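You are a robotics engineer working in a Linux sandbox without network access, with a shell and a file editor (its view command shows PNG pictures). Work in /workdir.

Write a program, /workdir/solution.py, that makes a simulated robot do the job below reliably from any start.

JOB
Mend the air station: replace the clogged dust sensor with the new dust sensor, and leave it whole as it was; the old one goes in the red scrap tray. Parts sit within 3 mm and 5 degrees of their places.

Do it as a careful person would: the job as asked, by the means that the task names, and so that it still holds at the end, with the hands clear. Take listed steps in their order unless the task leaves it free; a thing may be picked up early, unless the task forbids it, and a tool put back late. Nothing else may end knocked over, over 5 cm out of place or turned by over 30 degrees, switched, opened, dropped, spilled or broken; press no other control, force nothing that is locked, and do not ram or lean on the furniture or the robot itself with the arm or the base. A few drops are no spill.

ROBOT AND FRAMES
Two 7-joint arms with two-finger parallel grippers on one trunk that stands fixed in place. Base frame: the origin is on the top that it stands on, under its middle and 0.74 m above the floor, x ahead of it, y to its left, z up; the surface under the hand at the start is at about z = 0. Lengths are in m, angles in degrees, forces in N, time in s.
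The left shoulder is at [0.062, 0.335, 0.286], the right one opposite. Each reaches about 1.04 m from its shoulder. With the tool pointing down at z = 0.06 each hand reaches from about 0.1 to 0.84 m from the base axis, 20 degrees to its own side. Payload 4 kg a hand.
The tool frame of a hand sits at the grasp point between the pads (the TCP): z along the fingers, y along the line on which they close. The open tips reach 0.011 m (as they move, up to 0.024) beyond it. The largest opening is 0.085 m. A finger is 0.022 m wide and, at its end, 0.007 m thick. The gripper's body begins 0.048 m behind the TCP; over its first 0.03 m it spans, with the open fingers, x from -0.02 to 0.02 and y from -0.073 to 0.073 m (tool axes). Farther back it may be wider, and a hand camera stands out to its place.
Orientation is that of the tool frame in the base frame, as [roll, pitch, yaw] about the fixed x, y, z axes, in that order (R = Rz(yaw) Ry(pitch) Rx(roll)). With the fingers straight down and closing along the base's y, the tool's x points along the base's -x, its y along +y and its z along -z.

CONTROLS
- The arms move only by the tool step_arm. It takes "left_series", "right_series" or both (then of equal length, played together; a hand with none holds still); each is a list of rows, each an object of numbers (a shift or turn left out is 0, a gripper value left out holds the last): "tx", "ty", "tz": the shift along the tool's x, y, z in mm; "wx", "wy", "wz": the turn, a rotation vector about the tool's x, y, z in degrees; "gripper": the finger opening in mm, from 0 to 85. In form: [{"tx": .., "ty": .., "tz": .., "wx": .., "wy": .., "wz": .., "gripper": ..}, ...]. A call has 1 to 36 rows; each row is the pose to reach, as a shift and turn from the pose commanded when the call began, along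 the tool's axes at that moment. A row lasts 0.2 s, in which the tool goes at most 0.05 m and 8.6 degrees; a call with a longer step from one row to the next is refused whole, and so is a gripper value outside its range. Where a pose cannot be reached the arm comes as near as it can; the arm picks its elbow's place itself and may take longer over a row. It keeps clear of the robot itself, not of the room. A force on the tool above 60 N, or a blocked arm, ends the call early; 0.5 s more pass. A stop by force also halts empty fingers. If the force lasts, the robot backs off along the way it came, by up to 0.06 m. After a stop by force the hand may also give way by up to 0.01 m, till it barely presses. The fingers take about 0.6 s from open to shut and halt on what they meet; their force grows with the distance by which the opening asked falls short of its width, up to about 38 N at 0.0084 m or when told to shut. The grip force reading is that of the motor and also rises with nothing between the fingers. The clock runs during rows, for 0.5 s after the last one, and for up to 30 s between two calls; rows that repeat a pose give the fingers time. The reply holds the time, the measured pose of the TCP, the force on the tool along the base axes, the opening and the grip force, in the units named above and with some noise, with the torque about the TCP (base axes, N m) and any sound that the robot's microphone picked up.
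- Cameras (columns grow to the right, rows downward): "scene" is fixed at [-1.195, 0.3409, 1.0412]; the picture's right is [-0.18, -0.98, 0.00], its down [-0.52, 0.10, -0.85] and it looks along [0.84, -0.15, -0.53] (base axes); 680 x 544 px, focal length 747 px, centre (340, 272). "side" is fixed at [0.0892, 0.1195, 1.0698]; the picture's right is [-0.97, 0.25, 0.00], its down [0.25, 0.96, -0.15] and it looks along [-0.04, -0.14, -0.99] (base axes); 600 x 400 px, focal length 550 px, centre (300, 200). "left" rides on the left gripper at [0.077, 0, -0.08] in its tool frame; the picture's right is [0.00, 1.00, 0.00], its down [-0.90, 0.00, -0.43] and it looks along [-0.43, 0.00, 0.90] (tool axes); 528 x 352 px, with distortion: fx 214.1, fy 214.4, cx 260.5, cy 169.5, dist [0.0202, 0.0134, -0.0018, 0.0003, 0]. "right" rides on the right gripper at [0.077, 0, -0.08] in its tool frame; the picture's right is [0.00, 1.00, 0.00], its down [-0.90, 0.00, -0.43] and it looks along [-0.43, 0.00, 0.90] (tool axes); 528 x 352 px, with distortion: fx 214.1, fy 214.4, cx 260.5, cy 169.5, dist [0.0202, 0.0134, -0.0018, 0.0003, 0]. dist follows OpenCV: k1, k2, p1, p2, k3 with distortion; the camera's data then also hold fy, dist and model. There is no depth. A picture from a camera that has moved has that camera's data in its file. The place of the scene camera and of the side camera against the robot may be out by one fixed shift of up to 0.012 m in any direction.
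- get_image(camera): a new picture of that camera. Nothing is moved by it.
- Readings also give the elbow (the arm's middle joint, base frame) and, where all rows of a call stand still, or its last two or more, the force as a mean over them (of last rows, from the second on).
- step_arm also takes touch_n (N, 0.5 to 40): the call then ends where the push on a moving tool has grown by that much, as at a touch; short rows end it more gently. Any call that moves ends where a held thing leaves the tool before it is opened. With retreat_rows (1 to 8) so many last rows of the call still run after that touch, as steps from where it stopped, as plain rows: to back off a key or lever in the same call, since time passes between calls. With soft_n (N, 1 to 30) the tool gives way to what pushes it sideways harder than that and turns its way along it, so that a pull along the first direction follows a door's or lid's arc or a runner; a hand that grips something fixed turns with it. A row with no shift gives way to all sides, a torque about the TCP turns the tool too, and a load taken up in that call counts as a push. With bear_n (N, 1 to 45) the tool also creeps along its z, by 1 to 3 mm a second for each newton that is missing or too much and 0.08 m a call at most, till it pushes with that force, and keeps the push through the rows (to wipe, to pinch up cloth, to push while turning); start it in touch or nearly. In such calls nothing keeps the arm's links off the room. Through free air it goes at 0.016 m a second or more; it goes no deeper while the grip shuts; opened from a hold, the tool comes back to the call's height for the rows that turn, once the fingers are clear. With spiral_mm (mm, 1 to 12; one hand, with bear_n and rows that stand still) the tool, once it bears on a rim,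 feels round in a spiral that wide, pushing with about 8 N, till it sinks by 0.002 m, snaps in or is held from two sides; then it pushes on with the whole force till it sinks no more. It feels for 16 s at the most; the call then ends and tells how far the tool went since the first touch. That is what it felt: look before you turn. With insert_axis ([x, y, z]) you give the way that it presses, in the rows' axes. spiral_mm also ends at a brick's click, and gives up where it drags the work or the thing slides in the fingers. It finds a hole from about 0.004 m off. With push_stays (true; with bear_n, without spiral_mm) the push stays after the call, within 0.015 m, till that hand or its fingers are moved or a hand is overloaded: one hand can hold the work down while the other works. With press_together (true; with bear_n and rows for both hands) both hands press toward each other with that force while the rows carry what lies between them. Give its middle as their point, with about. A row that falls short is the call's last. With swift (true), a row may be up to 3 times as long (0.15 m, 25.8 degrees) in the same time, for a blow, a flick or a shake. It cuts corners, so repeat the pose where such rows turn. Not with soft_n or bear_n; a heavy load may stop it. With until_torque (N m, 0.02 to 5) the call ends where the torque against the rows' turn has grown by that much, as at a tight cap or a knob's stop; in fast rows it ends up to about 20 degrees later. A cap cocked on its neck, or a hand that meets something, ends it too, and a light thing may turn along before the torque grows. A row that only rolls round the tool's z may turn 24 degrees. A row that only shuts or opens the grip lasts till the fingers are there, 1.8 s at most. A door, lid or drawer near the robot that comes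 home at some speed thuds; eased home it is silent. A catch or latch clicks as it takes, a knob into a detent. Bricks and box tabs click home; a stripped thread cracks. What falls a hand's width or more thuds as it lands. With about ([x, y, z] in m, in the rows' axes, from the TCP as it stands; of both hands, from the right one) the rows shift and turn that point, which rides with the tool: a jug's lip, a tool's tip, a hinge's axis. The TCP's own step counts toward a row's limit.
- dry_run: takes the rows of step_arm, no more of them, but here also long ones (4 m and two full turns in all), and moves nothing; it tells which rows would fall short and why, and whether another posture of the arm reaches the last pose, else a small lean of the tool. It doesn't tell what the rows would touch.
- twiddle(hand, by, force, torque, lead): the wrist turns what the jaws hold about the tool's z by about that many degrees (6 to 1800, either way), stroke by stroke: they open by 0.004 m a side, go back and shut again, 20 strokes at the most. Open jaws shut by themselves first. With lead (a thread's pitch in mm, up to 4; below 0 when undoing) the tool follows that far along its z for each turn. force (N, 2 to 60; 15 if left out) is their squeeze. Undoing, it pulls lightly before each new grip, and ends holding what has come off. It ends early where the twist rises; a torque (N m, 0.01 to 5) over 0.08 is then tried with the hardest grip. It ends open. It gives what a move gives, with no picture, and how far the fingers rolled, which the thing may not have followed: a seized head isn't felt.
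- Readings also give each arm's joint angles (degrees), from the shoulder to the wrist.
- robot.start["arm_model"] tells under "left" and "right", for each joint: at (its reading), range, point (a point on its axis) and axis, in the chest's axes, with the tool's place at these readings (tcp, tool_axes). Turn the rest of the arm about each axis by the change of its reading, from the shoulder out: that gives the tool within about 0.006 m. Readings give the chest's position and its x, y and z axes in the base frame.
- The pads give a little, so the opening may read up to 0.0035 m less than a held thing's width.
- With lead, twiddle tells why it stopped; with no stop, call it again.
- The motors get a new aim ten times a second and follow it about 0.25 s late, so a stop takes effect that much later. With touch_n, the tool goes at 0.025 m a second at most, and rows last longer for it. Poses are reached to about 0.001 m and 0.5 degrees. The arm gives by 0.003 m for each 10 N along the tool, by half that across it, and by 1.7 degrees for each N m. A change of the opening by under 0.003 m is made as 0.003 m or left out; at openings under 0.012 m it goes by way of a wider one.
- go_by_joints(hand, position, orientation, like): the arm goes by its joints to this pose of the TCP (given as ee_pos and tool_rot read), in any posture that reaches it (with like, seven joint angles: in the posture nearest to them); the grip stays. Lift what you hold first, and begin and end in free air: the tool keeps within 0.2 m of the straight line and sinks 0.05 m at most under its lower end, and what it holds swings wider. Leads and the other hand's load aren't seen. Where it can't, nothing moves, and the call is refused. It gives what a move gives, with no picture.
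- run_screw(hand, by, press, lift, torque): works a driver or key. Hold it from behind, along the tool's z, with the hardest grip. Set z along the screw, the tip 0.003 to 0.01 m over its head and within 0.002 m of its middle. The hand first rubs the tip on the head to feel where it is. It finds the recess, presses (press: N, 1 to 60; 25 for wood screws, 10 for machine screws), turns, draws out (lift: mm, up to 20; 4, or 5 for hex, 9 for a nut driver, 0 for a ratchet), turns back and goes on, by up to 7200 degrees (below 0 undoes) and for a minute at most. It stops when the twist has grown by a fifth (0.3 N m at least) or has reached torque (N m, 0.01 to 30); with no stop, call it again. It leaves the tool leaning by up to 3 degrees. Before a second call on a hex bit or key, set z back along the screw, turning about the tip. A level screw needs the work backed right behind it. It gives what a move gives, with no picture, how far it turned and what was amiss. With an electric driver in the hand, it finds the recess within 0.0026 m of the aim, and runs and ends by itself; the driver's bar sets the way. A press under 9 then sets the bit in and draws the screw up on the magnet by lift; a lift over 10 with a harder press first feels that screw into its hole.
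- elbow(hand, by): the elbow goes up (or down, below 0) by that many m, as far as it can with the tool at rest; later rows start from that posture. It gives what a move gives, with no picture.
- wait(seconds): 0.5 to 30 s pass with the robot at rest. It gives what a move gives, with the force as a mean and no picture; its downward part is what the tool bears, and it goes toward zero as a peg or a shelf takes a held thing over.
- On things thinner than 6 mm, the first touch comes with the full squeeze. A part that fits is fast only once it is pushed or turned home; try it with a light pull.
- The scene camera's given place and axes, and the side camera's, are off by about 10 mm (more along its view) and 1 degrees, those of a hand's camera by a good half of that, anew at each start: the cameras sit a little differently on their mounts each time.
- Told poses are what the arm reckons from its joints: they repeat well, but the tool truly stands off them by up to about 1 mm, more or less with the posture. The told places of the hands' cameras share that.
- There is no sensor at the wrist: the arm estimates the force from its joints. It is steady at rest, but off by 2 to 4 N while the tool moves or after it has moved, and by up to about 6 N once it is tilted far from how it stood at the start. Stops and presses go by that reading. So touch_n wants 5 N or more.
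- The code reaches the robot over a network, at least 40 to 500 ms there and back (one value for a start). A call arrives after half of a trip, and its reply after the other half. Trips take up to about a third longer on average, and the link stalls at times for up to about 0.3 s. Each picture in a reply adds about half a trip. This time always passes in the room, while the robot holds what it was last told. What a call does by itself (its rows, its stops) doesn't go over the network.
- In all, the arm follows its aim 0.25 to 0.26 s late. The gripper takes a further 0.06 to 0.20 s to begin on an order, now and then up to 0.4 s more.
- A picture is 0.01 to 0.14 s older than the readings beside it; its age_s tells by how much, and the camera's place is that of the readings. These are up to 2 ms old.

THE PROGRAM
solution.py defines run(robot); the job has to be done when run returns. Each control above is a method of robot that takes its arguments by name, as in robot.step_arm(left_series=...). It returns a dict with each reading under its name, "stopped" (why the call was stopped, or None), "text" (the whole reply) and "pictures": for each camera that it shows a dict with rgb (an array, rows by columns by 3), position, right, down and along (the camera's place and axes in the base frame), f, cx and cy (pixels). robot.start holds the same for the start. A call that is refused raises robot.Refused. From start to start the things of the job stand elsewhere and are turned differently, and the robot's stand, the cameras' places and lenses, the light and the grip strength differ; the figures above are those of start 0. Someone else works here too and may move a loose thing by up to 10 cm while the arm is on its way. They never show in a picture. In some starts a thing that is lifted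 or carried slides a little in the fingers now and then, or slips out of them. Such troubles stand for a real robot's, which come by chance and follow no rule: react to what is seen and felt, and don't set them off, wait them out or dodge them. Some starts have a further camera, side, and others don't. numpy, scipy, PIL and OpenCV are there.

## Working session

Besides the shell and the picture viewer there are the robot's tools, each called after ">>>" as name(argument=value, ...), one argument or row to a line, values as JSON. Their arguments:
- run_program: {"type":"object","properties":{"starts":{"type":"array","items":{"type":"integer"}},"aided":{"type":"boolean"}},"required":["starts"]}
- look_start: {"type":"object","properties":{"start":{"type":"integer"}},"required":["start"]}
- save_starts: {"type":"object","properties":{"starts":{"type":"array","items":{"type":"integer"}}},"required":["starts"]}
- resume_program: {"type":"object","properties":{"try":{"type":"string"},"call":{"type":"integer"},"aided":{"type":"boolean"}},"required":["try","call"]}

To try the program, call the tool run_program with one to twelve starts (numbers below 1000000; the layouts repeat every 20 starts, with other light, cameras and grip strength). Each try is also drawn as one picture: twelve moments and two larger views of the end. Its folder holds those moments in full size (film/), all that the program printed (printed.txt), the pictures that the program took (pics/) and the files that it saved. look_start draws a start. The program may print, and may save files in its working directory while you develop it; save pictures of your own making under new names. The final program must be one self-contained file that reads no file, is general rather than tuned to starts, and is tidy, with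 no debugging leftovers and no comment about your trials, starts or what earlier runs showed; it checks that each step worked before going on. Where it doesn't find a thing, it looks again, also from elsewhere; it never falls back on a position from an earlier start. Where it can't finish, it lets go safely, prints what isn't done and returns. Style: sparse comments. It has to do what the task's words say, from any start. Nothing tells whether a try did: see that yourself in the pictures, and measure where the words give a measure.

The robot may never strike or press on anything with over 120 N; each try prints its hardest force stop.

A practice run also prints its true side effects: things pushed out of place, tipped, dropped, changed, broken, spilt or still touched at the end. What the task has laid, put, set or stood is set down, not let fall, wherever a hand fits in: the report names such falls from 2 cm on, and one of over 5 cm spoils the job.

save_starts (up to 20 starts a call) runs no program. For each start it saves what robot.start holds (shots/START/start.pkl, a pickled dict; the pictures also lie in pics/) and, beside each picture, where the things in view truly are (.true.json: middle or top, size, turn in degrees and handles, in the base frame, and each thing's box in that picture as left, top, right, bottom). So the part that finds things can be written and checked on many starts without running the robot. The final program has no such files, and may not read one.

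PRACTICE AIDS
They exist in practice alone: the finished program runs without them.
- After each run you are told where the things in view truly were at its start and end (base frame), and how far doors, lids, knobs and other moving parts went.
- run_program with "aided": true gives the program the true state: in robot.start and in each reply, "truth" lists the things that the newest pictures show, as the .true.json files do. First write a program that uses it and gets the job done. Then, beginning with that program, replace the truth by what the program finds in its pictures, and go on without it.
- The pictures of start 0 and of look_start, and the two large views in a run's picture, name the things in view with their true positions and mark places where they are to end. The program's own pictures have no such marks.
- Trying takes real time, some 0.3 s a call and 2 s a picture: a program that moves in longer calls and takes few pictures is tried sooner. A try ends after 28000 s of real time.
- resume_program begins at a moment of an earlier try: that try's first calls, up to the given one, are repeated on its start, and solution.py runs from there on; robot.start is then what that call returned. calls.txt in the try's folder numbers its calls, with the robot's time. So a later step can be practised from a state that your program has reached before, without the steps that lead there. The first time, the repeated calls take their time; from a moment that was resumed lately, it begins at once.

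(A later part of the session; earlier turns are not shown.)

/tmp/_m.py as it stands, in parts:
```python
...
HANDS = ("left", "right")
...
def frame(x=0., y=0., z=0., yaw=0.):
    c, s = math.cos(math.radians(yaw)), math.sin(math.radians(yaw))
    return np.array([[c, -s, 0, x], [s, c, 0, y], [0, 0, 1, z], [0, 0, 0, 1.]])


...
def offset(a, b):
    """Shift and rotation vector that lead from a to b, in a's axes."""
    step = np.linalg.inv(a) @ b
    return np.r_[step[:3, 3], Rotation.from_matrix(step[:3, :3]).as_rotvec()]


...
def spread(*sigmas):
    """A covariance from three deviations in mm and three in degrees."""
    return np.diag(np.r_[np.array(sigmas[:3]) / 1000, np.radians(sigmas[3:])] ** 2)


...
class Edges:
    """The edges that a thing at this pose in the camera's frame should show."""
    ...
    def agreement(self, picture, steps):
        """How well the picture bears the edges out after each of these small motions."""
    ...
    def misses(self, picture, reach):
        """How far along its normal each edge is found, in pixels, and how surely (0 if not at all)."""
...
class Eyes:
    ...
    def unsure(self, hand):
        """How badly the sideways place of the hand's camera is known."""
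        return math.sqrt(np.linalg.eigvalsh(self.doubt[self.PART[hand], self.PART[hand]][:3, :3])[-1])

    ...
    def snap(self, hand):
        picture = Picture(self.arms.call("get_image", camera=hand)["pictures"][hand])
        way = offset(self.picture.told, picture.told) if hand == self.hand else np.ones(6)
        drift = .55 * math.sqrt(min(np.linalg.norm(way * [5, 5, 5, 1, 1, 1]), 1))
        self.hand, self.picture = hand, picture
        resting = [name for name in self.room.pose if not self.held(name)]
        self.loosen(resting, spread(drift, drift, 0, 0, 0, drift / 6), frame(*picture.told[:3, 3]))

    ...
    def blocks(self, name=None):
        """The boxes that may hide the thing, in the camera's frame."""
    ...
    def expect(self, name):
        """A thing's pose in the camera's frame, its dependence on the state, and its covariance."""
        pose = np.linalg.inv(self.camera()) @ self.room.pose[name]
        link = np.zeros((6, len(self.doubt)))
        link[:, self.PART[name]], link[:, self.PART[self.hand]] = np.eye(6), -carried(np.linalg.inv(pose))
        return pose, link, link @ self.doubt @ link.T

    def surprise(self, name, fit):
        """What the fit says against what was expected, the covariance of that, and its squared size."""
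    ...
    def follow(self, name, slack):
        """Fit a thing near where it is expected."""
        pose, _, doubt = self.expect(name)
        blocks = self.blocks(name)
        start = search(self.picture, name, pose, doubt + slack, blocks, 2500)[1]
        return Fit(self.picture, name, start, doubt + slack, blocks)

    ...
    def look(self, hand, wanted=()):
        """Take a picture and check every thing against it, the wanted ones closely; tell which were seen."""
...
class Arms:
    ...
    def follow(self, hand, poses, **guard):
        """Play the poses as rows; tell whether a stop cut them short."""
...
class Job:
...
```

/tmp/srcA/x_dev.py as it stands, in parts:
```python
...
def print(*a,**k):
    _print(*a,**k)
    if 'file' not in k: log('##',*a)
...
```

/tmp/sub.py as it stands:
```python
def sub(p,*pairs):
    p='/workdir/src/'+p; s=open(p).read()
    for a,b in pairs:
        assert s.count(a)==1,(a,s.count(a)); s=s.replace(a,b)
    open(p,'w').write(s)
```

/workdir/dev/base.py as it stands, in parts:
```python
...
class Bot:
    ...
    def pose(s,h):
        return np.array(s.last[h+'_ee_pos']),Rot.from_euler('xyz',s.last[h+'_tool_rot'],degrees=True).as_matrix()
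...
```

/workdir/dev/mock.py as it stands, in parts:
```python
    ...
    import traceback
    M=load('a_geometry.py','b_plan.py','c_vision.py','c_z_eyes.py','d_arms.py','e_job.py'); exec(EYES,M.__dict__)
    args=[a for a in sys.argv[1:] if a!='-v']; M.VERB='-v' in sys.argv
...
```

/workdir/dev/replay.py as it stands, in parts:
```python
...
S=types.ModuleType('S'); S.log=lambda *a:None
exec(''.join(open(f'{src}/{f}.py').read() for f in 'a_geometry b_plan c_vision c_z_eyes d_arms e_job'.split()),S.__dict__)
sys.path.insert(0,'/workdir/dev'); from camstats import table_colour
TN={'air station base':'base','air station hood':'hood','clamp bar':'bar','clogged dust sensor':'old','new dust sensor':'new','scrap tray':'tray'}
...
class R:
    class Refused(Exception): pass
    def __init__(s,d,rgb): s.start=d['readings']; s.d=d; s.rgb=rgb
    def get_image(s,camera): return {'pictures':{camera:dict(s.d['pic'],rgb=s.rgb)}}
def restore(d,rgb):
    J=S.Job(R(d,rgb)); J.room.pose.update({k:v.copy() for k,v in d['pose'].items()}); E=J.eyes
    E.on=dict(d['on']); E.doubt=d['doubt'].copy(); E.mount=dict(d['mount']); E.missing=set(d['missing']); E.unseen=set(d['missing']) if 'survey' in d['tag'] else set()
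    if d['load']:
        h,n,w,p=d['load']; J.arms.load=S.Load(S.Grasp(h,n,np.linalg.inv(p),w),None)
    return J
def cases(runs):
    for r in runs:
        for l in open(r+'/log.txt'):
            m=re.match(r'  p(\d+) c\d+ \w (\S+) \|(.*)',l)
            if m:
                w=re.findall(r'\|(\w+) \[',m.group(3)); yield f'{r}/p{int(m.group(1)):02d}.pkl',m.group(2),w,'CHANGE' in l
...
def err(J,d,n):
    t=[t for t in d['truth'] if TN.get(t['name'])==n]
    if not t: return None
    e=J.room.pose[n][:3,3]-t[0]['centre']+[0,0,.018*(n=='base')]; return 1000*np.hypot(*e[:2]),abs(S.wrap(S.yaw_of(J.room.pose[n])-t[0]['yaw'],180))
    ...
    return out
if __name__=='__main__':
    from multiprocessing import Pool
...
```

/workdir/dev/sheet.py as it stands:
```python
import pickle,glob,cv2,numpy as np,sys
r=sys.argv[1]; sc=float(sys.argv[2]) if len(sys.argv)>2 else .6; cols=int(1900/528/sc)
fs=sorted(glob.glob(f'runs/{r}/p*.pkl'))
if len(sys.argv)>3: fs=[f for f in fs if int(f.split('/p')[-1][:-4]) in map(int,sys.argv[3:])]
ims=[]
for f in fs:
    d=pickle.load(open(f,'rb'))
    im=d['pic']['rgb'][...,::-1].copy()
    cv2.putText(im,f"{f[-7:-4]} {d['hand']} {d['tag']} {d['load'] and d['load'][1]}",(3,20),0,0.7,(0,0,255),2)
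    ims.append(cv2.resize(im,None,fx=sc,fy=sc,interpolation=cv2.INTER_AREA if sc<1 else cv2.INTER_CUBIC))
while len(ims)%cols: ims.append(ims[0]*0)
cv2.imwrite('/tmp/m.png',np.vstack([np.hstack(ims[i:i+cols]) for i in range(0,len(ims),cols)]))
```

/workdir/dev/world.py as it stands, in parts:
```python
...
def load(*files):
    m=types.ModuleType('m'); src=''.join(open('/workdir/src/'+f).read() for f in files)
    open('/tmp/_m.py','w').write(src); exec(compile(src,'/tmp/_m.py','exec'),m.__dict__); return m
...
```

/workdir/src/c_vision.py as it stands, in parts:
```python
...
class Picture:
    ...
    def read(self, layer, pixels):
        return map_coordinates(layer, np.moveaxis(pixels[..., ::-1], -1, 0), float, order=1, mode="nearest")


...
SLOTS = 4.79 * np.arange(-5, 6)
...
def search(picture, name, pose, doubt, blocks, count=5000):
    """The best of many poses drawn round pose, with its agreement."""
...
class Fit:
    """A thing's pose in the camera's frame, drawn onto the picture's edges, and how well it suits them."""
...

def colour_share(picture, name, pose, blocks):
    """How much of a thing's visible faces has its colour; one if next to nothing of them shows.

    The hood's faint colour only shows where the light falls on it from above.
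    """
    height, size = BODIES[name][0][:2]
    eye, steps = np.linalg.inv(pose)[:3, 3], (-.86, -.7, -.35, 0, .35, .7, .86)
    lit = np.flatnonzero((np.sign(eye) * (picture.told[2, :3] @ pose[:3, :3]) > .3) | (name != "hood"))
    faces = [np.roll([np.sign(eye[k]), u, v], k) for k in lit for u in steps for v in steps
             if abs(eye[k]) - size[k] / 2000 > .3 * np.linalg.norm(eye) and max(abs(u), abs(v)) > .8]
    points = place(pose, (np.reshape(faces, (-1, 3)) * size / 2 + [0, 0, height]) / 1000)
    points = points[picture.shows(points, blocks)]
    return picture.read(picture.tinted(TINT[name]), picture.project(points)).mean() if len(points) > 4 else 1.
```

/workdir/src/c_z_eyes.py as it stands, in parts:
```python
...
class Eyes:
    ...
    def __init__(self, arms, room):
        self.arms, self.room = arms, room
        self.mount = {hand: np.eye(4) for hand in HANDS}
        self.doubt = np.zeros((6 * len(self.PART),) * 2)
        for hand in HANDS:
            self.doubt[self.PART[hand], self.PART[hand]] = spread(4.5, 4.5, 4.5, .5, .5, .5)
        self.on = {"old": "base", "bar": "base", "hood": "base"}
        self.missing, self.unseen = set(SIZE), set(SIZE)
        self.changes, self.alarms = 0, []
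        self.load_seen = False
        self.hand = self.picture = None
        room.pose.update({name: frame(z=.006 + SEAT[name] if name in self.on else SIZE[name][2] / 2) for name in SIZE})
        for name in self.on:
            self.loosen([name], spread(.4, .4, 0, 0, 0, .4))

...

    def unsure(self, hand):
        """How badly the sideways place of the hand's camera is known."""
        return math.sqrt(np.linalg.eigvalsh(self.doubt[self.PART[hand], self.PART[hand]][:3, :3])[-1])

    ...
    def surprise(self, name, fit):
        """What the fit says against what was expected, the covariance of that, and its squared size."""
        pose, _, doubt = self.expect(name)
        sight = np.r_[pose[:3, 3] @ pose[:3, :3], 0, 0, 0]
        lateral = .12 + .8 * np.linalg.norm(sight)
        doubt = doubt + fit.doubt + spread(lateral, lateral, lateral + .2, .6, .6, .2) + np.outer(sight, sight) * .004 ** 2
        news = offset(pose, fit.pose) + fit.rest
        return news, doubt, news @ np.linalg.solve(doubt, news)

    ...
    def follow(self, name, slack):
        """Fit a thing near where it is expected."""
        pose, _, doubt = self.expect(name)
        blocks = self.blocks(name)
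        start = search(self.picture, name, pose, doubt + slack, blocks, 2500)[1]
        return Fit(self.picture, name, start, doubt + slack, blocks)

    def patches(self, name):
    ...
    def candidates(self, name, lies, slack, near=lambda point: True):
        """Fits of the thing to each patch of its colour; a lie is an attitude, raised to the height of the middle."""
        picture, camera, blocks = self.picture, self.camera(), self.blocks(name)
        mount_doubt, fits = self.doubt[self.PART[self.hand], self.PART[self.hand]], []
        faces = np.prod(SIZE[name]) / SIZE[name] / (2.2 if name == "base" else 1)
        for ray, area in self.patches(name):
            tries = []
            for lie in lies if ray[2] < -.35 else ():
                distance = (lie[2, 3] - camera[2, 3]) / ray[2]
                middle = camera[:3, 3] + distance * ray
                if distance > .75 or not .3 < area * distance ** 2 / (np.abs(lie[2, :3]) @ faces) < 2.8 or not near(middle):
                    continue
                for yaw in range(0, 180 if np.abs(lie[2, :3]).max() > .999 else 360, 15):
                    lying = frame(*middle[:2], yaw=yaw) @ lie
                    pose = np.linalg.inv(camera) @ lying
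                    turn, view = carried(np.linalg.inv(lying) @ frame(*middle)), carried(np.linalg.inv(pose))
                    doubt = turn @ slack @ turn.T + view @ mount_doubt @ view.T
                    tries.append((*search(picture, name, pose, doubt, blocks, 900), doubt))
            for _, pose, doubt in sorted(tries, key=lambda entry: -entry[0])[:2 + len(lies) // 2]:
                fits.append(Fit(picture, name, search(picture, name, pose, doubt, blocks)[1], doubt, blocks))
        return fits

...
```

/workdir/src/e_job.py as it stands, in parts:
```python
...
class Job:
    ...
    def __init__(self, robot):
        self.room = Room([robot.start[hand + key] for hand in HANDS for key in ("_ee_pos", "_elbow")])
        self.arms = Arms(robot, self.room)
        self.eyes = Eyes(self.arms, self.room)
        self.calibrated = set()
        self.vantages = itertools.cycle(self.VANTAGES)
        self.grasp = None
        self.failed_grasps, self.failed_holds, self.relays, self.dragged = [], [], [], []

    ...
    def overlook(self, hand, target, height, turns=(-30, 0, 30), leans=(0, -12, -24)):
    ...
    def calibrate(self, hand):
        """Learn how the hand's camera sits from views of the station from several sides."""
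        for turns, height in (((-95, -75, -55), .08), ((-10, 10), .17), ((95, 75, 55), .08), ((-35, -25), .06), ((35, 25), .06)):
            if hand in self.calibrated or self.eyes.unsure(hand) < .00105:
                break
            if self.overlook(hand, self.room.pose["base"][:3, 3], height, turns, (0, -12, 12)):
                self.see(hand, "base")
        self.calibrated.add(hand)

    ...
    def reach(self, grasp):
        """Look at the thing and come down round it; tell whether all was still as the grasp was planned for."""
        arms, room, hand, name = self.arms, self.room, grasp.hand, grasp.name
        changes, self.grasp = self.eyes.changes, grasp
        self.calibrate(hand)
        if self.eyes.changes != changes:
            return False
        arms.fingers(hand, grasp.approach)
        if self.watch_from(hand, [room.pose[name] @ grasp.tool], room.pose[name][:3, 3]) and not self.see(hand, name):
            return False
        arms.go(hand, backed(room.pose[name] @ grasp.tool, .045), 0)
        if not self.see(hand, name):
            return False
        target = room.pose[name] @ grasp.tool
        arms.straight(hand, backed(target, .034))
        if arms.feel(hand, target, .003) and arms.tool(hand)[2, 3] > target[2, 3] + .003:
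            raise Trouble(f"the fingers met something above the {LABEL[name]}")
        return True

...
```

```bash
cd /workdir && export OMP_NUM_THREADS=1 OPENBLAS_NUM_THREADS=1 && cat > dev/seq.py <<'E'
"""replay the looks up to the first grasp in order: python3 dev/seq.py glob"""
import sys; sys.path.insert(0,'/workdir/dev')
from replay import *
np.set_printoptions(suppress=True,precision=1,linewidth=200)
def one(r):
    L=[]; C=list(cases([r])); J=None; out=[]
    for f,tag,w,ch in C:
        if not re.match('survey|calibrate|reach',tag): break
        d=pickle.load(open(f,'rb'))
        if J is None: J=S.Job(R(d,None)); E=J.eyes; sur=E.surprise
        J.arms.robot.d=d; J.arms.robot.rgb=d['pic']['rgb']; J.arms.readings.update(d['readings'])
        h=d['hand']; c=E.changes; xs=[]
        E.surprise=lambda n,fit:(lambda x:(xs.append('%s%.0f'%(n[0],x[2])),x)[1])(sur(n,fit))
        if tag.startswith('calibrate') and h not in J.calibrated:
            J.calibrated.add(h)
            if hasattr(E,'distrust'): E.distrust(h)
        E.look(h,S.SIZE if 'survey' in tag else ['base'])
        e=err(J,d,'hood')
        L.append('   %s %s %s e%s u%.1f %s %s'%(f[-7:-4],h[0],tag[:6],e and round(e[0],1),1000*E.unsure(h),'CH' if E.changes!=c else '',' '.join(xs)))
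        if 'survey' not in tag: out.append(E.changes!=c)
    return r,e[0] if e else -1,1000*E.unsure(h),sum(out),L
if __name__=='__main__':
    from multiprocessing import Pool
    runs=sum([sorted(glob.glob('runs/'+g)) for g in sys.argv[1:]],[])
    with Pool(2) as P: res=P.map(one,runs,1)
    print(' '.join('%s:%.1f%s'%(r[5:].replace('_start','/'),e,'*'*c) for r,e,u,c,L in res)); es=[r[1] for r in res]
    print('median %.2f mean %.2f max %.2f'%(np.median(es),np.mean(es),max(es)))
    if os.environ.get('V'):
        for r in res: print(r[0]); print('\n'.join(r[4]))
E
V=1 python3 dev/seq.py 039_start2048; python3 - <<'E'
import pickle,sys,numpy as np
sys.path.insert(0,'dev')
from replay import *
np.set_printoptions(suppress=True,precision=1,linewidth=200)
# true mounts from truth
for r in sorted(glob.glob('runs/039_*')+glob.glob('runs/033_*')):
    M={'left':[],'right':[]}
    for f,tag,w,ch in list(cases([r]))[3:12]:
        d=pickle.load(open(f,'rb')); t=[t for t in d['truth'] if t['name']=='air station hood']
        if not t or d['load'] or 'hood' in d['missing']: continue
        J=restore(d,d['pic']['rgb']); E=J.eyes; E.snap(d['hand']); fit=E.follow('hood',S.spread(4,4,4,2,2,2))
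        if fit.support<.8: continue
        T=S.frame(*t[0]['centre'],t[0]['yaw']); 
        if T[:3,0]@J.room.pose['hood'][:3,0]<0: T=T@S.frame(yaw=180)
        M[d['hand']].append(1000*(np.linalg.inv(E.picture.told)@T)[:3,3]-1000*fit.pose[:3,3])
    print(r,{h:np.round(np.median(m,0),1).tolist() for h,m in M.items() if m})
E
```

```text
039/2048:4.4****
median 4.35 mean 4.35 max 4.35
runs/039_start2048
   p01 l survey e223.9 u4.5  
   p02 r survey e223.9 u4.4 CH t8
   p03 l survey e7.4 u3.7 CH h9 n1 t2 t2
   p04 r survey e7.2 u2.4  h19 h19 n5 n5 t4 t4
   p05 l calibr e5.7 u2.3 CH h26 h10 n23 t31
   p06 l calibr e6.1 u2.2 CH h36 h8 n7 t2
   p07 l calibr e7.2 u2.1 CH h31 h1 t19
   p08 l calibr e5.7 u0.8  h4 h4 n3 t4
   p09 l reach e4.3 u0.8 CH h115 h1 n6 t5
   p10 l reach e4.5 u0.8  h1 h1 n7 t4
   p11 l reach e4.4 u0.7  h1 h1 n4 t5
runs/033_start802 {'right': [4.6, 3.0, 2.0]}
runs/033_start805 {'right': [0.2, -0.9, -6.5]}
runs/033_start807 {'right': [2.0, -4.1, 4.3]}
runs/033_start808 {'left': [7.8, -0.1, -1.3], 'right': [0.5, -6.3, -10.3]}
runs/033_start810 {'left': [0.3, -0.3, -3.0], 'right': [-2.3, 5.5, 0.0]}
runs/033_start813 {'left': [1.2, 4.1, 5.9], 'right': [-0.5, 0.2, -1.0]}
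runs/033_start814 {'left': [5.2, 3.5, 2.8], 'right': [-8.6, 7.3, -0.1]}
runs/033_start815 {'right': [-5.4, -5.2, -4.7]}
runs/033_start819 {'right': [0.7, 5.1, -6.9]}
runs/039_start2008 {'left': [1.1, 4.6, 3.1], 'right': [-3.7, 3.4, 8.6]}
runs/039_start2017 {'left': [-5.5, 4.4, -0.4], 'right': [10.7, 9.4, -14.8]}
runs/039_start2027 {'left': [-5.8, 2.2, 3.7], 'right': [4.7, -2.8, -4.2]}
runs/039_start2042 {'right': [-0.4, 2.2, 12.1]}
runs/039_start2048 {'left': [-0.7, -2.0, 2.8], 'right': [4.5, 0.3, 0.2]}
runs/039_start2061 {'right': [-2.7, -6.2, 6.9]}
runs/039_start2063 {'right': [1.4, 4.8, -5.3]}
runs/039_start2077 {'left': [3.2, 4.7, -0.1]}
runs/039_start802 {'right': [4.6, 3.0, 1.7]}
runs/039_start810 {'left': [1.4, -1.2, -3.3], 'right': [-1.9, 5.5, 0.3]}
```

```bash
cd /workdir && export OMP_NUM_THREADS=1 OPENBLAS_NUM_THREADS=1 && cat > /tmp/tm.py <<'E'
import pickle,sys,numpy as np
sys.path.insert(0,'dev')
from replay import *
np.set_printoptions(suppress=True,precision=1,linewidth=200)
r='runs/'+sys.argv[1]
for f,tag,w,ch in list(cases([r]))[2:]:
    d=pickle.load(open(f,'rb'))
    if d['load']: continue
    J=restore(d,d['pic']['rgb']); E=J.eyes; E.snap(d['hand'])
    for n in ('hood','new'):
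        t=[t for t in d['truth'] if TN.get(t['name'])==n]
        if not t or n in d['missing']: continue
        fit=E.follow(n,S.spread(4,4,4,2,2,2))
        if fit.support<.8 or fit.share<.8: continue
        T=S.frame(*t[0]['centre'],t[0]['yaw']); 
        if T[:3,0]@J.room.pose[n][:3,0]<0: T=T@S.frame(yaw=180)
        e=(np.linalg.inv(E.picture.told)@T)[:3,3]-fit.pose[:3,3]
        print(f[-7:-4],d['hand'][0],n,tag[:9],'cam',1000*e,'world',1000*E.picture.told[:3,:3]@e,'pos',1000*fit.pose[:3,3],'age',d['pic'].get('age_s'),np.array(d['readings'][d['hand']+'_tool_rot']),np.array(d['readings'][d['hand']+'_joint angles']).round())
E
python3 /tmp/tm.py 039_start2048
```

```text
p04 r hood survey<ru cam [4.5 0.3 0.2] world [ 1.9 -4.1 -0.1] pos [ 37.1 -22.  356.4] age 0.026 [179.8 -12.   30.1] [ 64.  -2.  -9. 113.   9.  60. -47.]
p04 r new survey<ru cam [6.5 3.5 0.8] world [ 0.1 -7.4  0.1] pos [ -23.3 -170.7  342.2] age 0.026 [179.8 -12.   30.1] [ 64.  -2.  -9. 113.   9.  60. -47.]
p05 l hood calibrate cam [-0.7 -2.8  2.4] world [-0.5 -0.9 -3.6] pos [ -6.3 -31.4 173.6] age 0.025 [ 179.9   12.2 -164.2] [ 70.  29.  -9. 106.  22.  48.  71.]
p06 l hood calibrate cam [-2.2 -1.5  2.5] world [ 2.2  0.2 -2.9] pos [  7.3 -63.2 264. ] age 0.042 [179.9  -0.4 -78.6] [ 71.  18.   5. 101.  -2.  60.  13.]
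p06 l new calibrate cam [-1.3 -1.7  1.4] world [ 1.5 -0.7 -2. ] pos [-111.9   20.4  327.2] age 0.042 [179.9  -0.4 -78.6] [ 71.  18.   5. 101.  -2.  60.  13.]
p07 l hood calibrate cam [-2.7 -2.3  3. ] world [-1.1  2.4 -3.8] pos [  7.7 -34.7 170.2] age 0.036 [179.9  11.7  25.1] [ 79.  30.  23. 107. -30.  51. -63.]
p08 l hood calibrate cam [-0.7 -1.8  3.1] world [ 0.6 -0.5 -3.6] pos [  0.2 -27.8 157.7] age 0.039 [ 180.     0.4 -105.1] [ 63.  28.  -5. 111.   4.  41.  34.]
p08 l new calibrate cam [-0.6 -2.8  1.1] world [ 0.1 -2.1 -2.2] pos [-60.6  93.3 241.3] age 0.039 [ 180.     0.4 -105.1] [ 63.  28.  -5. 111.   4.  41.  34.]
p09 l hood reach cam [-0.7 -2.   3.1] world [ 0.4 -0.8 -3.7] pos [ -0.1 -29.7 142.8] age 0.034 [ 180.    -0.2 -114.1] [ 59.  30.  -8. 112.   6.  38.  43.]
p09 l new reach cam [-0.5 -3.2  0.9] world [-0.5 -2.5 -2.2] pos [-37.7  99.4 228.7] age 0.034 [ 180.    -0.2 -114.1] [ 59.  30.  -8. 112.   6.  38.  43.]
p10 l hood reach cam [-0.4 -2.3  2.8] world [ 0.  -0.9 -3.5] pos [  0.2 -38.3 139.4] age 0.044 [ 180.    -0.2 -114.6] [ 58.  29.  -8. 114.   6.  38.  45.]
p10 l new reach cam [-0.4 -3.4  0.7] world [-0.8 -2.7 -2. ] pos [-36.   91.1 225.3] age 0.044 [ 180.    -0.2 -114.6] [ 58.  29.  -8. 114.   6.  38.  45.]
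p11 l hood reach cam [-0.6 -1.8  2.6] world [ 0.3 -0.7 -3.2] pos [ -0.5   6.3 155.2] age 0.043 [ 179.7    0.3 -114.1] [ 64.  32.  -6. 107.   5.  41.  40.]
p11 l new reach cam [-0.4 -3.4  0.2] world [-0.8 -2.9 -1.6] pos [-38.1 135.3 242.2] age 0.043 [ 179.7    0.3 -114.1] [ 64.  32.  -6. 107.   5.  41.  40.]
p15 l hood confirm<l cam [-0.4 -2.3  2.7] world [ 0.  -1.1 -3.4] pos [  1.5   7.  155.8] age 0.023 [-179.5   -0.3 -113.9] [39. 41. -8. 93.  8. 46. 64.]
p15 l new confirm<l cam [-1.2 -3.6  2.8] world [ 0.3 -2.4 -4.1] pos [133.4  26.7 172.9] age 0.023 [-179.5   -0.3 -113.9] [39. 41. -8. 93.  8. 46. 64.]
p23 l new reach cam [-0.5 -3.6  0.1] world [-0.9 -3.1 -1.7] pos [-38.5 136.5 241.9] age 0.015 [ 179.7   -0.2 -114.2] [ 61.  33. -11. 108.   9.  41.  37.]
p28 l new reach cam [-1.7 -2.1  2.6] world [ 0.9  1.6 -3.3] pos [ 10.9 -38.8 145.4] age 0.025 [179.9  -0.1  -6.4] [ 66.  25.  17. 127. -15.  30. -31.]
p29 l new reach cam [-1.7 -2.1  3.1] world [ 0.8  1.6 -3.7] pos [  0.4 -39.7 144.7] age 0.045 [-179.8   -0.1   -6.9] [ 67.  26.  17. 125. -14.  31. -33.]
p30 l new reach cam [-1.7 -2.3  2.5] world [ 1.1  1.5 -3.3] pos [  0.8   4.8 160.6] age 0.031 [180.    0.3  -6.4] [ 60.  30.  16. 119. -15.  33. -27.]
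p34 l new confirm<l cam [-1.2 -2.7  1.3] world [ 0.3 -2.2 -2.3] pos [  1.6   5.2 163.3] age 0.042 [-179.9   -0.6 -114.4] [ 58.  33. -15. 108.  12.  40.  35.]
p41 l hood reach cam [-0.7 -2.5  2.6] world [ 0.2 -1.3 -3.4] pos [  0.8 -38.6 139.5] age 0.04 [-179.9    0.  -113.7] [ 29.  40. -16.  96.  14.  46.  63.]
p42 l hood reach cam [-0.3 -2.3  2.3] world [-0.1 -1.1 -3.1] pos [  0.9   6.8 155.2] age 0.022 [-179.9    0.1 -114.1] [ 35.  42. -14.  93.  13.  47.  59.]
p46 l hood confirm<l cam [-1.2 -2.3  2.7] world [ 0.8 -1.3 -3.4] pos [  2.    7.5 154.5] age 0.034 [-180.     0.  -113.8] [ 58.  33. -15. 107.  12.  41.  34.]
p48 l hood confirm<i cam [-1.3 -2.3  2.4] world [-0.5 -1.5 -3.2] pos [ -2.7 -57.1 211. ] age 0.04 [ 179.7    0.1 -159.4] [ 59.  25.  -7. 102.   4.  54.  92.]
```

```bash
cd /workdir && export OMP_NUM_THREADS=1 OPENBLAS_NUM_THREADS=1 && cat > /tmp/tm2.py <<'E'
import pickle,sys,numpy as np
sys.path.insert(0,'dev')
from replay import *
np.set_printoptions(suppress=True,precision=2,linewidth=220)
r='runs/'+sys.argv[1]; J=None; K=[1e3,1e3,1e3,57.3,57.3,57.3]
for f,tag,w,ch in list(cases([r]))[:int(sys.argv[2])]:
    d=pickle.load(open(f,'rb'))
    if J is None:
        J=S.Job(R(d,None)); E=J.eyes; ab=E.absorb
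        def absorb(n,fit):
            news,doubt,size=E.surprise(n,fit)
            t=[t for t in d['truth'] if TN.get(t['name'])==n][0]
            T=S.frame(*t['centre'],t['yaw']); P=E.picture.told@fit.pose
            if T[:3,0]@P[:3,0]<0: T=T@S.frame(yaw=180)
            m=S.offset(np.eye(4),np.linalg.inv(E.picture.told)@T@np.linalg.inv(fit.pose))*K
            ab(n,fit)
            print(f[-7:-4],d['hand'][0],n,'s%.2f v%.2f x%.0f'%(fit.support,fit.share,size),'news',news*K,'sd',np.sqrt(np.diag(doubt))*K,'fitsd',np.sqrt(np.diag(fit.doubt))*K,'\n      implied',m,'est',S.offset(np.eye(4),E.mount[d['hand']])*K,'at',fit.pose[:3,3]*1000)
        E.absorb=absorb
    J.arms.robot.d=d; J.arms.robot.rgb=d['pic']['rgb']; J.arms.readings.update(d['readings'])
    E.look(d['hand'],S.SIZE if 'survey' in tag else ['base'])
E
python3 /tmp/tm2.py 039_start2048 9; python3 dev/sheet.py 039_start2048 1 2 3 4 5 6 7
```

```text
p02 r tray s0.87 v1.00 x8 news [  7.27   4.3  -12.44  -1.58  -2.37  -0.73] sd [20.77 20.81  5.33  1.74  1.38 20.02] fitsd [0.89 0.68 1.58 1.56 1.14 0.61] 
      implied [-4.64  8.45 -8.96  0.59 -0.43  0.13] est [-0.35  3.69 -7.62  0.17  0.15  0.08] at [ 225.44 -134.34  301.34]
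p03 l hood s0.93 v1.00 x9 news [-0.33  0.27 -0.28  0.53  3.05 -0.1 ] sd [20.78 20.8   4.92  1.52  1.02 20.02] fitsd [0.38 0.4  1.   1.3  0.66 0.32] 
      implied [  1.2  -11.4   -5.35  -2.07  -0.47  -0.3 ] est [ 0.1  -0.09 -0.46 -0.62 -0.34 -0.08] at [  39.48 -158.63  324.31]
p03 l new s0.98 v1.00 x1 news [ 0.25  0.37  4.23  1.65 -0.21  0.04] sd [20.78 20.76  6.19  5.34  5.09 20.04] fitsd [1.59 1.55 5.59 5.29 5.04 1.13] 
      implied [-0.27 -2.26 -0.1  -0.03 -0.09 -0.42] est [ 0.09 -0.24  0.25 -0.54 -0.3  -0.07] at [-56.79 -41.33 373.97]
p03 l tray s0.94 v0.20 x2 news [-3.9  -9.78  0.12  0.14  2.48  0.57] sd [10.62 22.92 44.96 37.51 21.68  6.63] fitsd [ 7.65 21.65 44.87 37.5  21.67  6.57] 
      implied [ 5.4   4.73  4.2  -0.42 -1.66  1.13] est [ 1.61  2.23  0.89 -0.72 -0.15 -0.01] at [-124.4  -282.55  315.46]
p04 r hood s1.00 v1.00 x19 news [-2.87  2.73  8.31  0.85  3.03 -0.08] sd [6.85 7.13 2.98 2.07 0.89 0.85] fitsd [0.18 0.61 1.02 1.93 0.49 0.33] 
      implied [ 9.83 16.13  0.04  2.48 -0.78 -0.44] est [-3.35  6.64 -3.69  0.78  0.08  0.17] at [ 36.91 -22.03 357.38]
p04 r new s0.91 v1.00 x5 news [-0.26  0.55  9.29 -0.55  0.07 -0.23] sd [3.61 3.47 6.07 4.15 4.21 1.51] fitsd [1.52 1.59 5.54 4.09 4.15 1.06] 
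      implied [ 4.65  5.54 -2.19  0.1   0.48 -0.27] est [-3.6   5.92 -2.02  0.55  0.3   0.2 ] at [ -23.51 -172.23  345.28]
p04 r tray s0.74 v1.00 x4 news [-1.05  2.    4.56  0.93 -0.1  -0.12] sd [1.89 2.51 2.99 3.87 2.2  1.37] fitsd [0.67 1.33 2.08 3.81 2.08 1.26] 
      implied [-1.33  1.68 -1.63  0.3   0.05  0.58] est [-3.02  5.44 -1.1   0.56  0.25  0.07] at [ 224.14 -104.62  361.9 ]
p05 l hood s1.00 v1.00 x10 news [-1.62  2.3   5.27 -0.04 -0.28  0.02] sd [20.13 20.1   1.69  0.73  0.73 20.01] fitsd [0.11 0.11 0.2  0.24 0.23 0.16] 
      implied [-0.43 -4.06  2.23 -0.42 -0.05 -0.22] est [ 1.92  0.24  4.12 -0.51 -0.09 -0.16] at [ -6.33 -31.4  173.54]
p06 l hood s1.00 v1.00 x8 news [-0.13  0.07  0.34  2.18  0.92 -0.02] sd [20.13 20.1   1.53  0.81  0.88 20.01] fitsd [0.22 0.13 0.55 0.44 0.57 0.21] 
      implied [ 6.63 -1.77  2.59 -0.11 -1.74 -0.73] est [ 4.07  0.88  4.44 -0.41 -0.4  -0.25] at [  7.29 -63.37 263.72]
p07 l hood s0.91 v1.00 x1 news [ 0.5  -0.35  1.23  0.16  0.04 -0.01] sd [20.13 20.15  1.04  0.71  0.69 20.01] fitsd [0.14 0.11 0.24 0.26 0.2  0.17] 
      implied [-1.71 -3.09  2.66 -0.29 -0.25 -0.37] est [ 4.06  0.56  4.77 -0.41 -0.38 -0.29] at [  7.73 -34.69 170.36]
p08 l hood s0.80 v1.00 x4 news [ 1.11  5.29 -0.36  0.25 -0.19  0.14] sd [2.57 2.92 0.94 1.07 0.81 0.38] fitsd [0.16 0.24 0.2  0.84 0.48 0.16] 
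      implied [-1.    6.02  6.89 -0.22 -0.39 -0.32] est [ 0.62  0.68  4.78 -0.45 -0.18 -0.01] at [  1.76 -36.18 153.76]
p09 l hood s1.00 v1.00 x1 news [ 0.    0.05 -0.06  0.51  0.31  0.01] sd [20.01 20.01  0.85  0.86  0.67 20.  ] fitsd [0.09 0.17 0.14 0.58 0.23 0.12] 
      implied [ 0.49 -3.87  2.76 -0.72 -0.38 -0.38] est [ 0.75  0.59  4.74 -0.48 -0.23  0.01] at [ -0.13 -29.73 142.77]
```

View /tmp/m.png

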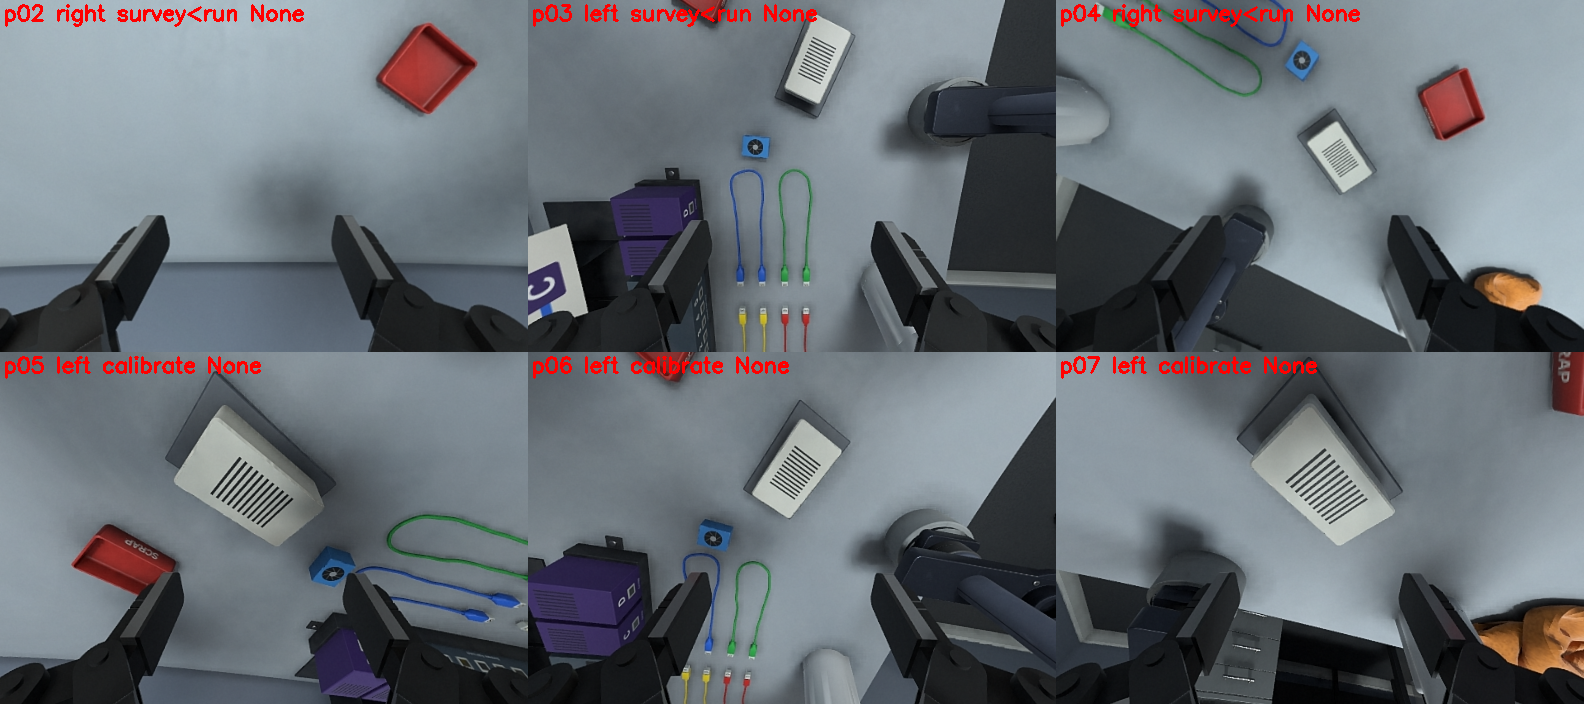

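```bash
cd /workdir && export OMP_NUM_THREADS=1 OPENBLAS_NUM_THREADS=1 && cat > /tmp/p8.py <<'E'
import sys; sys.path.insert(0,'/workdir/dev')
from replay import *
np.set_printoptions(suppress=True,precision=2,linewidth=220); K=[1e3,1e3,1e3,57.3,57.3,57.3]
ims=[]
for a in sys.argv[1:]:
    f='runs/'+a+'.pkl'; d=pickle.load(open(f,'rb')); J=restore(d,d['pic']['rgb']); E=J.eyes; E.snap(d['hand']); n='hood'
    t=[t for t in d['truth'] if TN.get(t['name'])==n][0]; T=S.frame(*t['centre'],t['yaw'])
    if T[:3,0]@J.room.pose[n][:3,0]<0: T=T@S.frame(yaw=180)
    print('expected',S.offset(T,E.picture.told@E.expect(n)[0])*K)
    for slack in (S.spread(2.5,2.5,1,1,1,2.5),S.spread(6,6,2,2,2,4)):
        fit=E.follow(n,slack); print(a,'s%.2f'%fit.support,S.offset(T,E.picture.told@fit.pose)*K)
        ed=S.Edges(E.picture,n,fit.pose,E.blocks(n)); miss,sure=ed.misses(E.picture,1.2)
        print(ed.agreement(E.picture,np.zeros((1,6))))
        cx,cy=np.clip(ed.pixels.mean(0).astype(int),[120,120],[408,232]); k=3
        im=cv2.resize(d['pic']['rgb'][cy-120:cy+120,cx-120:cx+120,::-1],None,fx=k,fy=k,interpolation=cv2.INTER_CUBIC)
        for p,a_,b_ in zip(ed.pixels,miss,sure): cv2.circle(im,tuple(((p-[cx-120,cy-120]+.5)*k).astype(int).tolist()),2,(0,255,0) if b_>0 and abs(a_)<1.1 else (0,0,255),-1)
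        ims.append(im)
cv2.imwrite('/tmp/m.png',np.hstack(ims))
E
python3 /tmp/p8.py 039_start2048/p08
```

```text
expected [-10.36  -4.41   3.78   0.4    0.48  -0.24]
039_start2048/p08 s0.80 [-9.24  0.81  3.46  0.45  0.29 -0.12]
[0.69]
039_start2048/p08 s1.00 [ 0.17  0.82  3.61  0.6   0.59 -0.11]
[0.9]
```

View /tmp/m.png

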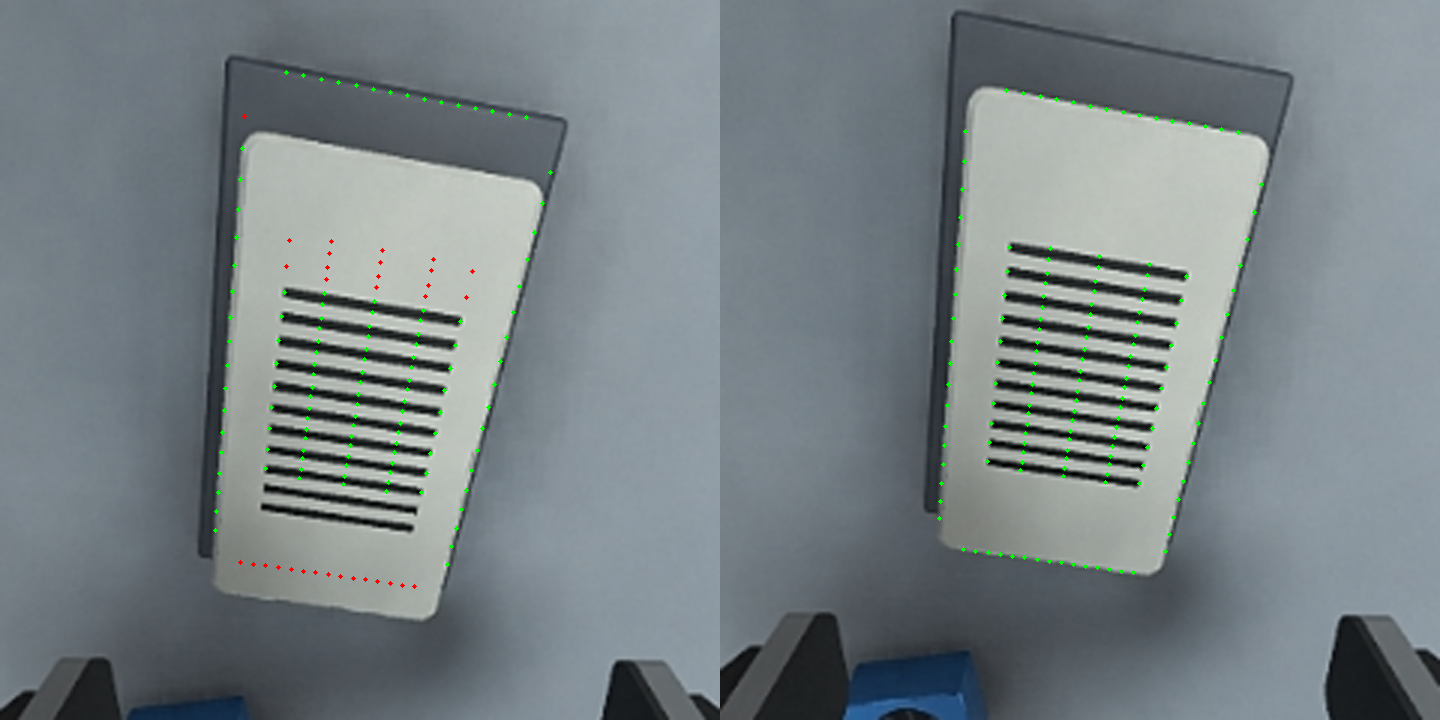

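```bash
cd /workdir && export OMP_NUM_THREADS=1 OPENBLAS_NUM_THREADS=1 && python3 dev/seq.py '027_*' '032_*' '033_*' '039_*' && python3 - <<'E' && python3 dev/seq.py '027_*' '032_*' '033_*' '039_*'
exec(open('/tmp/sub.py').read())
sub('c_vision.py',
('''def colour_share(''','''def best_fit(picture, name, pose, doubt, blocks, count=5000):
    """Search round pose and fit; the hood's vent slots are all alike, so it is tried a slot or two along as well."""
    start = search(picture, name, pose, doubt, blocks, count)[1]
    fits = {slip: Fit(picture, name, start @ frame(slip), doubt, blocks) for slip in (SLOTS[3:8] / 1000 if name == "hood" else [0])}
    return fits[max(fits, key=lambda slip: fits[slip].support - 5 * abs(slip))]


def colour_share('''))
sub('c_z_eyes.py',
('''        blocks = self.blocks(name)
        start = search(self.picture, name, pose, doubt + slack, blocks, 2500)[1]
        return Fit(self.picture, name, start, doubt + slack, blocks)
''','''        return best_fit(self.picture, name, pose, doubt + slack, self.blocks(name), 2500)
'''),
('''fits.append(Fit(picture, name, search(picture, name, pose, doubt, blocks)[1], doubt, blocks))''','''fits.append(best_fit(picture, name, pose, doubt, blocks))'''))
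E
```

```text
027/400:0.1 027/402:1.5 027/403:0.4 027/404:0.3 027/405:0.3 027/409:0.5 027/411:0.4 027/413:0.8 027/416:1.7 027/417:0.3 027/418:0.3 032/705:0.9 032/801:0.7 032/806:1.2* 032/808:0.5 032/812:0.4 032/819:0.4 033/802:1.3 033/805:1.0 033/807:1.1 033/808:0.5 033/810:0.5 033/813:0.8 033/814:1.0 033/815:0.3 033/819:0.1 039/2008:0.6 039/2017:1.0 039/2027:0.8 039/2042:0.5 039/2048:4.4**** 039/2061:0.6 039/2063:0.4 039/2077:0.8 039/802:1.5 039/810:0.8
median 0.63 mean 0.79 max 4.35
027/400:0.1 027/402:1.5 027/403:0.4 027/404:0.3 027/405:0.3 027/409:0.5 027/411:0.4 027/413:0.8 027/416:1.7 027/417:0.3 027/418:0.3 032/705:0.9 032/801:0.7 032/806:1.2* 032/808:0.5 032/812:0.4 032/819:0.4 033/802:1.3 033/805:1.0 033/807:1.1 033/808:0.5 033/810:0.5 033/813:0.8 033/814:1.0 033/815:0.3 033/819:0.1 039/2008:0.6 039/2017:1.0 039/2027:0.8 039/2042:0.5 039/2048:0.7*** 039/2061:0.6 039/2063:0.4 039/2077:0.8 039/802:1.5 039/810:0.8
median 0.65 mean 0.69 max 1.68
```

```bash
cd /workdir && export OMP_NUM_THREADS=1 OPENBLAS_NUM_THREADS=1 && python3 - <<'E' && python3 dev/seq.py '027_*' '032_*' '033_*' '039_*'
exec(open('/tmp/sub.py').read())
sub('c_z_eyes.py',
('''        for hand in HANDS:
            self.doubt[self.PART[hand], self.PART[hand]] = spread(4.5, 4.5, 4.5, .5, .5, .5)
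''','''        for hand in HANDS:
            self.distrust(hand)
'''),
('''    def unsure(self, hand):''','''    def distrust(self, hand):
        self.doubt[self.PART[hand], self.PART[hand]] += spread(4.5, 4.5, 4.5, .5, .5, .5)

    def unsure(self, hand):'''))
E
```

```text
027/400:0.1 027/402:1.4 027/403:0.4 027/404:0.2 027/405:0.4 027/409:0.4 027/411:0.5 027/413:1.0 027/416:1.6 027/417:0.3 027/418:0.5 032/705:0.9 032/801:0.8 032/806:1.4 032/808:0.7 032/812:0.3 032/819:0.5 033/802:1.3 033/805:1.1 033/807:0.9 033/808:0.6 033/810:0.2 033/813:0.9 033/814:0.9 033/815:0.4 033/819:0.2 039/2008:0.7 039/2017:1.0 039/2027:0.7 039/2042:0.6 039/2048:2.4* 039/2061:0.6 039/2063:0.7 039/2077:0.8 039/802:1.4 039/810:0.9
median 0.69 mean 0.77 max 2.43
```

```bash
cd /workdir && export OMP_NUM_THREADS=1 OPENBLAS_NUM_THREADS=1 && V=1 python3 dev/seq.py 039_start2048 032_start806; rm -rf /tmp/srcB /tmp/srcC; cp -r src /tmp/srcB; cp -r src /tmp/srcC
sed -i 's/spread(lateral, lateral, lateral + .2, .6, .6, .2)/spread(lateral, lateral, lateral + .2, tilt, tilt, .2)/; s/        lateral = .12 + .8 \* np.linalg.norm(sight)/        lateral, tilt = .12 + .8 * np.linalg.norm(sight), .4 + 12 * sight @ sight/' /tmp/srcB/c_z_eyes.py /tmp/srcC/c_z_eyes.py
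sed -i 's/doubt = doubt + fit.doubt + spread/doubt = doubt + 2 * fit.doubt + spread/' /tmp/srcC/c_z_eyes.py
for v in B C; do SRC=/tmp/src$v python3 dev/seq.py '027_*' '032_*' '033_*' '039_*'; done
```

```text
039/2048:2.4* 032/806:1.4
median 1.92 mean 1.92 max 2.43
runs/039_start2048
   p01 l survey e223.9 u4.5  
   p02 r survey e223.9 u4.4 CH t8
   p03 l survey e7.4 u3.7 CH h9 n1 t2 t2
   p04 r survey e7.2 u2.4  h19 h19 n5 n5 t4 t4
   p05 l calibr e6.5 u2.2  h3 h3 n1 t6
   p06 l calibr e7.1 u2.0 CH h34 h8 n23 t8
   p07 l calibr e2.4 u1.4  h12 h12 t4
   p08 l calibr e2.5 u1.0  h3 h3 n10 t1
   p09 l reach e2.4 u0.9  h2 h2 n10 t0
   p10 l reach e2.3 u0.8  h2 h2 n12 t0
   p11 l reach e2.4 u0.8  h1 h1 n8 t1
runs/032_start806
   p01 l survey e206.3 u4.3 CH n0 t0
   p02 r survey e206.3 u3.7  n1 n1 t10 t10
   p03 l survey e1.5 u2.5 CH h12 n1 n1 t37 t0
   p04 r survey e1.8 u2.3  h11 h11 n1 n1 t10 t10
   p05 r calibr e1.7 u1.8  h1 h1
   p06 r calibr e0.5 u1.4  h8 h8 n2 t5
   p07 r calibr e0.9 u1.0  h3 h3 n3 t22
   p08 r reach e1.3 u0.9  h2 h2 t94
   p09 r reach e1.4 u0.8  h1 h1 n9
027/400:0.1 027/402:1.4 027/403:0.3 027/404:0.2 027/405:0.4 027/409:0.4 027/411:0.4 027/413:0.9 027/416:1.7 027/417:0.3 027/418:0.6 032/705:1.0 032/801:0.8 032/806:1.3 032/808:0.7 032/812:0.3 032/819:0.5 033/802:1.3 033/805:1.0 033/807:1.0 033/808:0.7 033/810:0.1 033/813:0.9 033/814:0.9 033/815:0.3 033/819:0.2 039/2008:0.6 039/2017:1.1 039/2027:0.7 039/2042:0.6 039/2048:2.7** 039/2061:0.6 039/2063:0.7 039/2077:0.8 039/802:1.5 039/810:0.9
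median 0.72 mean 0.78 max 2.74
027/400:0.1 027/402:1.4 027/403:0.3 027/404:0.2 027/405:0.3 027/409:0.3 027/411:0.4 027/413:0.9 027/416:1.7 027/417:0.3 027/418:0.5 032/705:1.0 032/801:0.8 032/806:1.1 032/808:0.7 032/812:0.3 032/819:0.5 033/802:1.3 033/805:1.0 033/807:1.0 033/808:0.7 033/810:0.2 033/813:0.9 033/814:0.9 033/815:0.4 033/819:0.1 039/2008:0.5 039/2017:1.0 039/2027:0.7 039/2042:0.6 039/2048:1.0 039/2061:0.6 039/2063:0.7 039/2077:0.8 039/802:1.5 039/810:0.9
median 0.69 mean 0.71 max 1.65
```

```bash
cd /workdir && export OMP_NUM_THREADS=1 OPENBLAS_NUM_THREADS=1 && cp /tmp/srcC/c_z_eyes.py src/ && python3 - <<'E'
exec(open('/tmp/sub.py').read())
sub('e_job.py',
('''        for turns, height in (((-95, -75, -55), .08), ((-10, 10), .17), ((95, 75, 55), .08), ((-35, -25), .06), ((35, 25), .06)):
            if hand in self.calibrated or self.eyes.unsure(hand) < .00105:
                break
            if self.overlook(hand, self.room.pose["base"][:3, 3], height, turns, (0, -12, 12)):
''','''        self.eyes.distrust(hand)
        for turns, height in (((-95, -75, -55), .08), ((-10, 10), .17), ((95, 75, 55), .08), ((-35, -25), .06), ((35, 25), .06)):
            if self.eyes.unsure(hand) > .00105 and self.overlook(hand, self.room.pose["base"][:3, 3], height, turns, (0, -12, 12)):
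'''),
('''        self.calibrate(hand)
        if self.eyes.changes''','''        if hand not in self.calibrated:
            self.calibrate(hand)
        if self.eyes.changes'''))
E
grep -n -B2 -A8 "def surprise" src/c_z_eyes.py; V=12 python3 dev/replay.py none 3 track;  V=12 python3 dev/replay.py none 17 find; for r in runs/039_*; do grep -c calibrate $r/log.txt; done | xargs; grep -h calibrate runs/039_start2027/log.txt runs/039_start2017/log.txt runs/033_start808/log.txt | cut -c1-140
```

```text
140-        return pose, link, link @ self.doubt @ link.T
141-
142:    def surprise(self, name, fit):
143-        """What the fit says against what was expected, the covariance of that, and its squared size."""
144-        pose, _, doubt = self.expect(name)
145-        sight = np.r_[pose[:3, 3] @ pose[:3, :3], 0, 0, 0]
146-        lateral, tilt = .12 + .8 * np.linalg.norm(sight), .4 + 12 * sight @ sight
147-        doubt = doubt + 2 * fit.doubt + spread(lateral, lateral, lateral + .2, tilt, tilt, .2) + np.outer(sight, sight) * .004 ** 2
148-        news = offset(pose, fit.pose) + fit.rest
149-        return news, doubt, news @ np.linalg.solve(doubt, news)
150-
none fail 1/721 err [[0.7, 1.6, 4.2], [0.2, 0.5, 0.9]] see base/hood 1/21;
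    [('see base/hood', '032819/p37')]
none fail 1/53 err [[1.0, 2.7, 4.9], [0.2, 0.8, 1.5]] find tray 1/11;
    [('find tray', '027413/p21')]
3 3 2 2 4 2 3 3 2 5
  p5 c32 l calibrate | hood s1.00 v1.00 c1.00 x3 |base [-1.3 -0.  -0. ] 0.2 t0 u1.3  
  p6 c36 l calibrate | hood s0.96 v1.00 c1.00 x2 |base [-0.8 -0.7 -0. ] 0.1 t0 u1.0  
  p5 c36 l calibrate | hood s0.99 v1.00 c1.00 x4 |base [ 1.4 -0.5 -0. ] -0.4 t0 u1.5  
  p6 c39 l calibrate | hood s0.82 v1.00 c1.00 x0 |base [ 1.2 -0.3 -0. ] -0.4 t0 u1.1  
  p7 c43 l calibrate | hood s0.91 v1.00 c1.00 x1 |base [ 0.7 -0.7 -0. ] -0.3 t0 u0.8  
  p5 c29 l calibrate | hood s1.00 v1.00 c1.00 x1 |base [ 0.1 -4.1 -0. ] -0.2 t0 u2.2  
  p6 c33 l calibrate | hood s1.00 v1.00 c1.00 x8 |base [ 1.2 -0.5 -0. ] -0.3 t0 u1.2  
  p7 c38 l calibrate | hood s0.93 v1.00 c1.00 x8 |base [ 0.2 -0.5 -0. ] -0.2 t0 u0.9  
```

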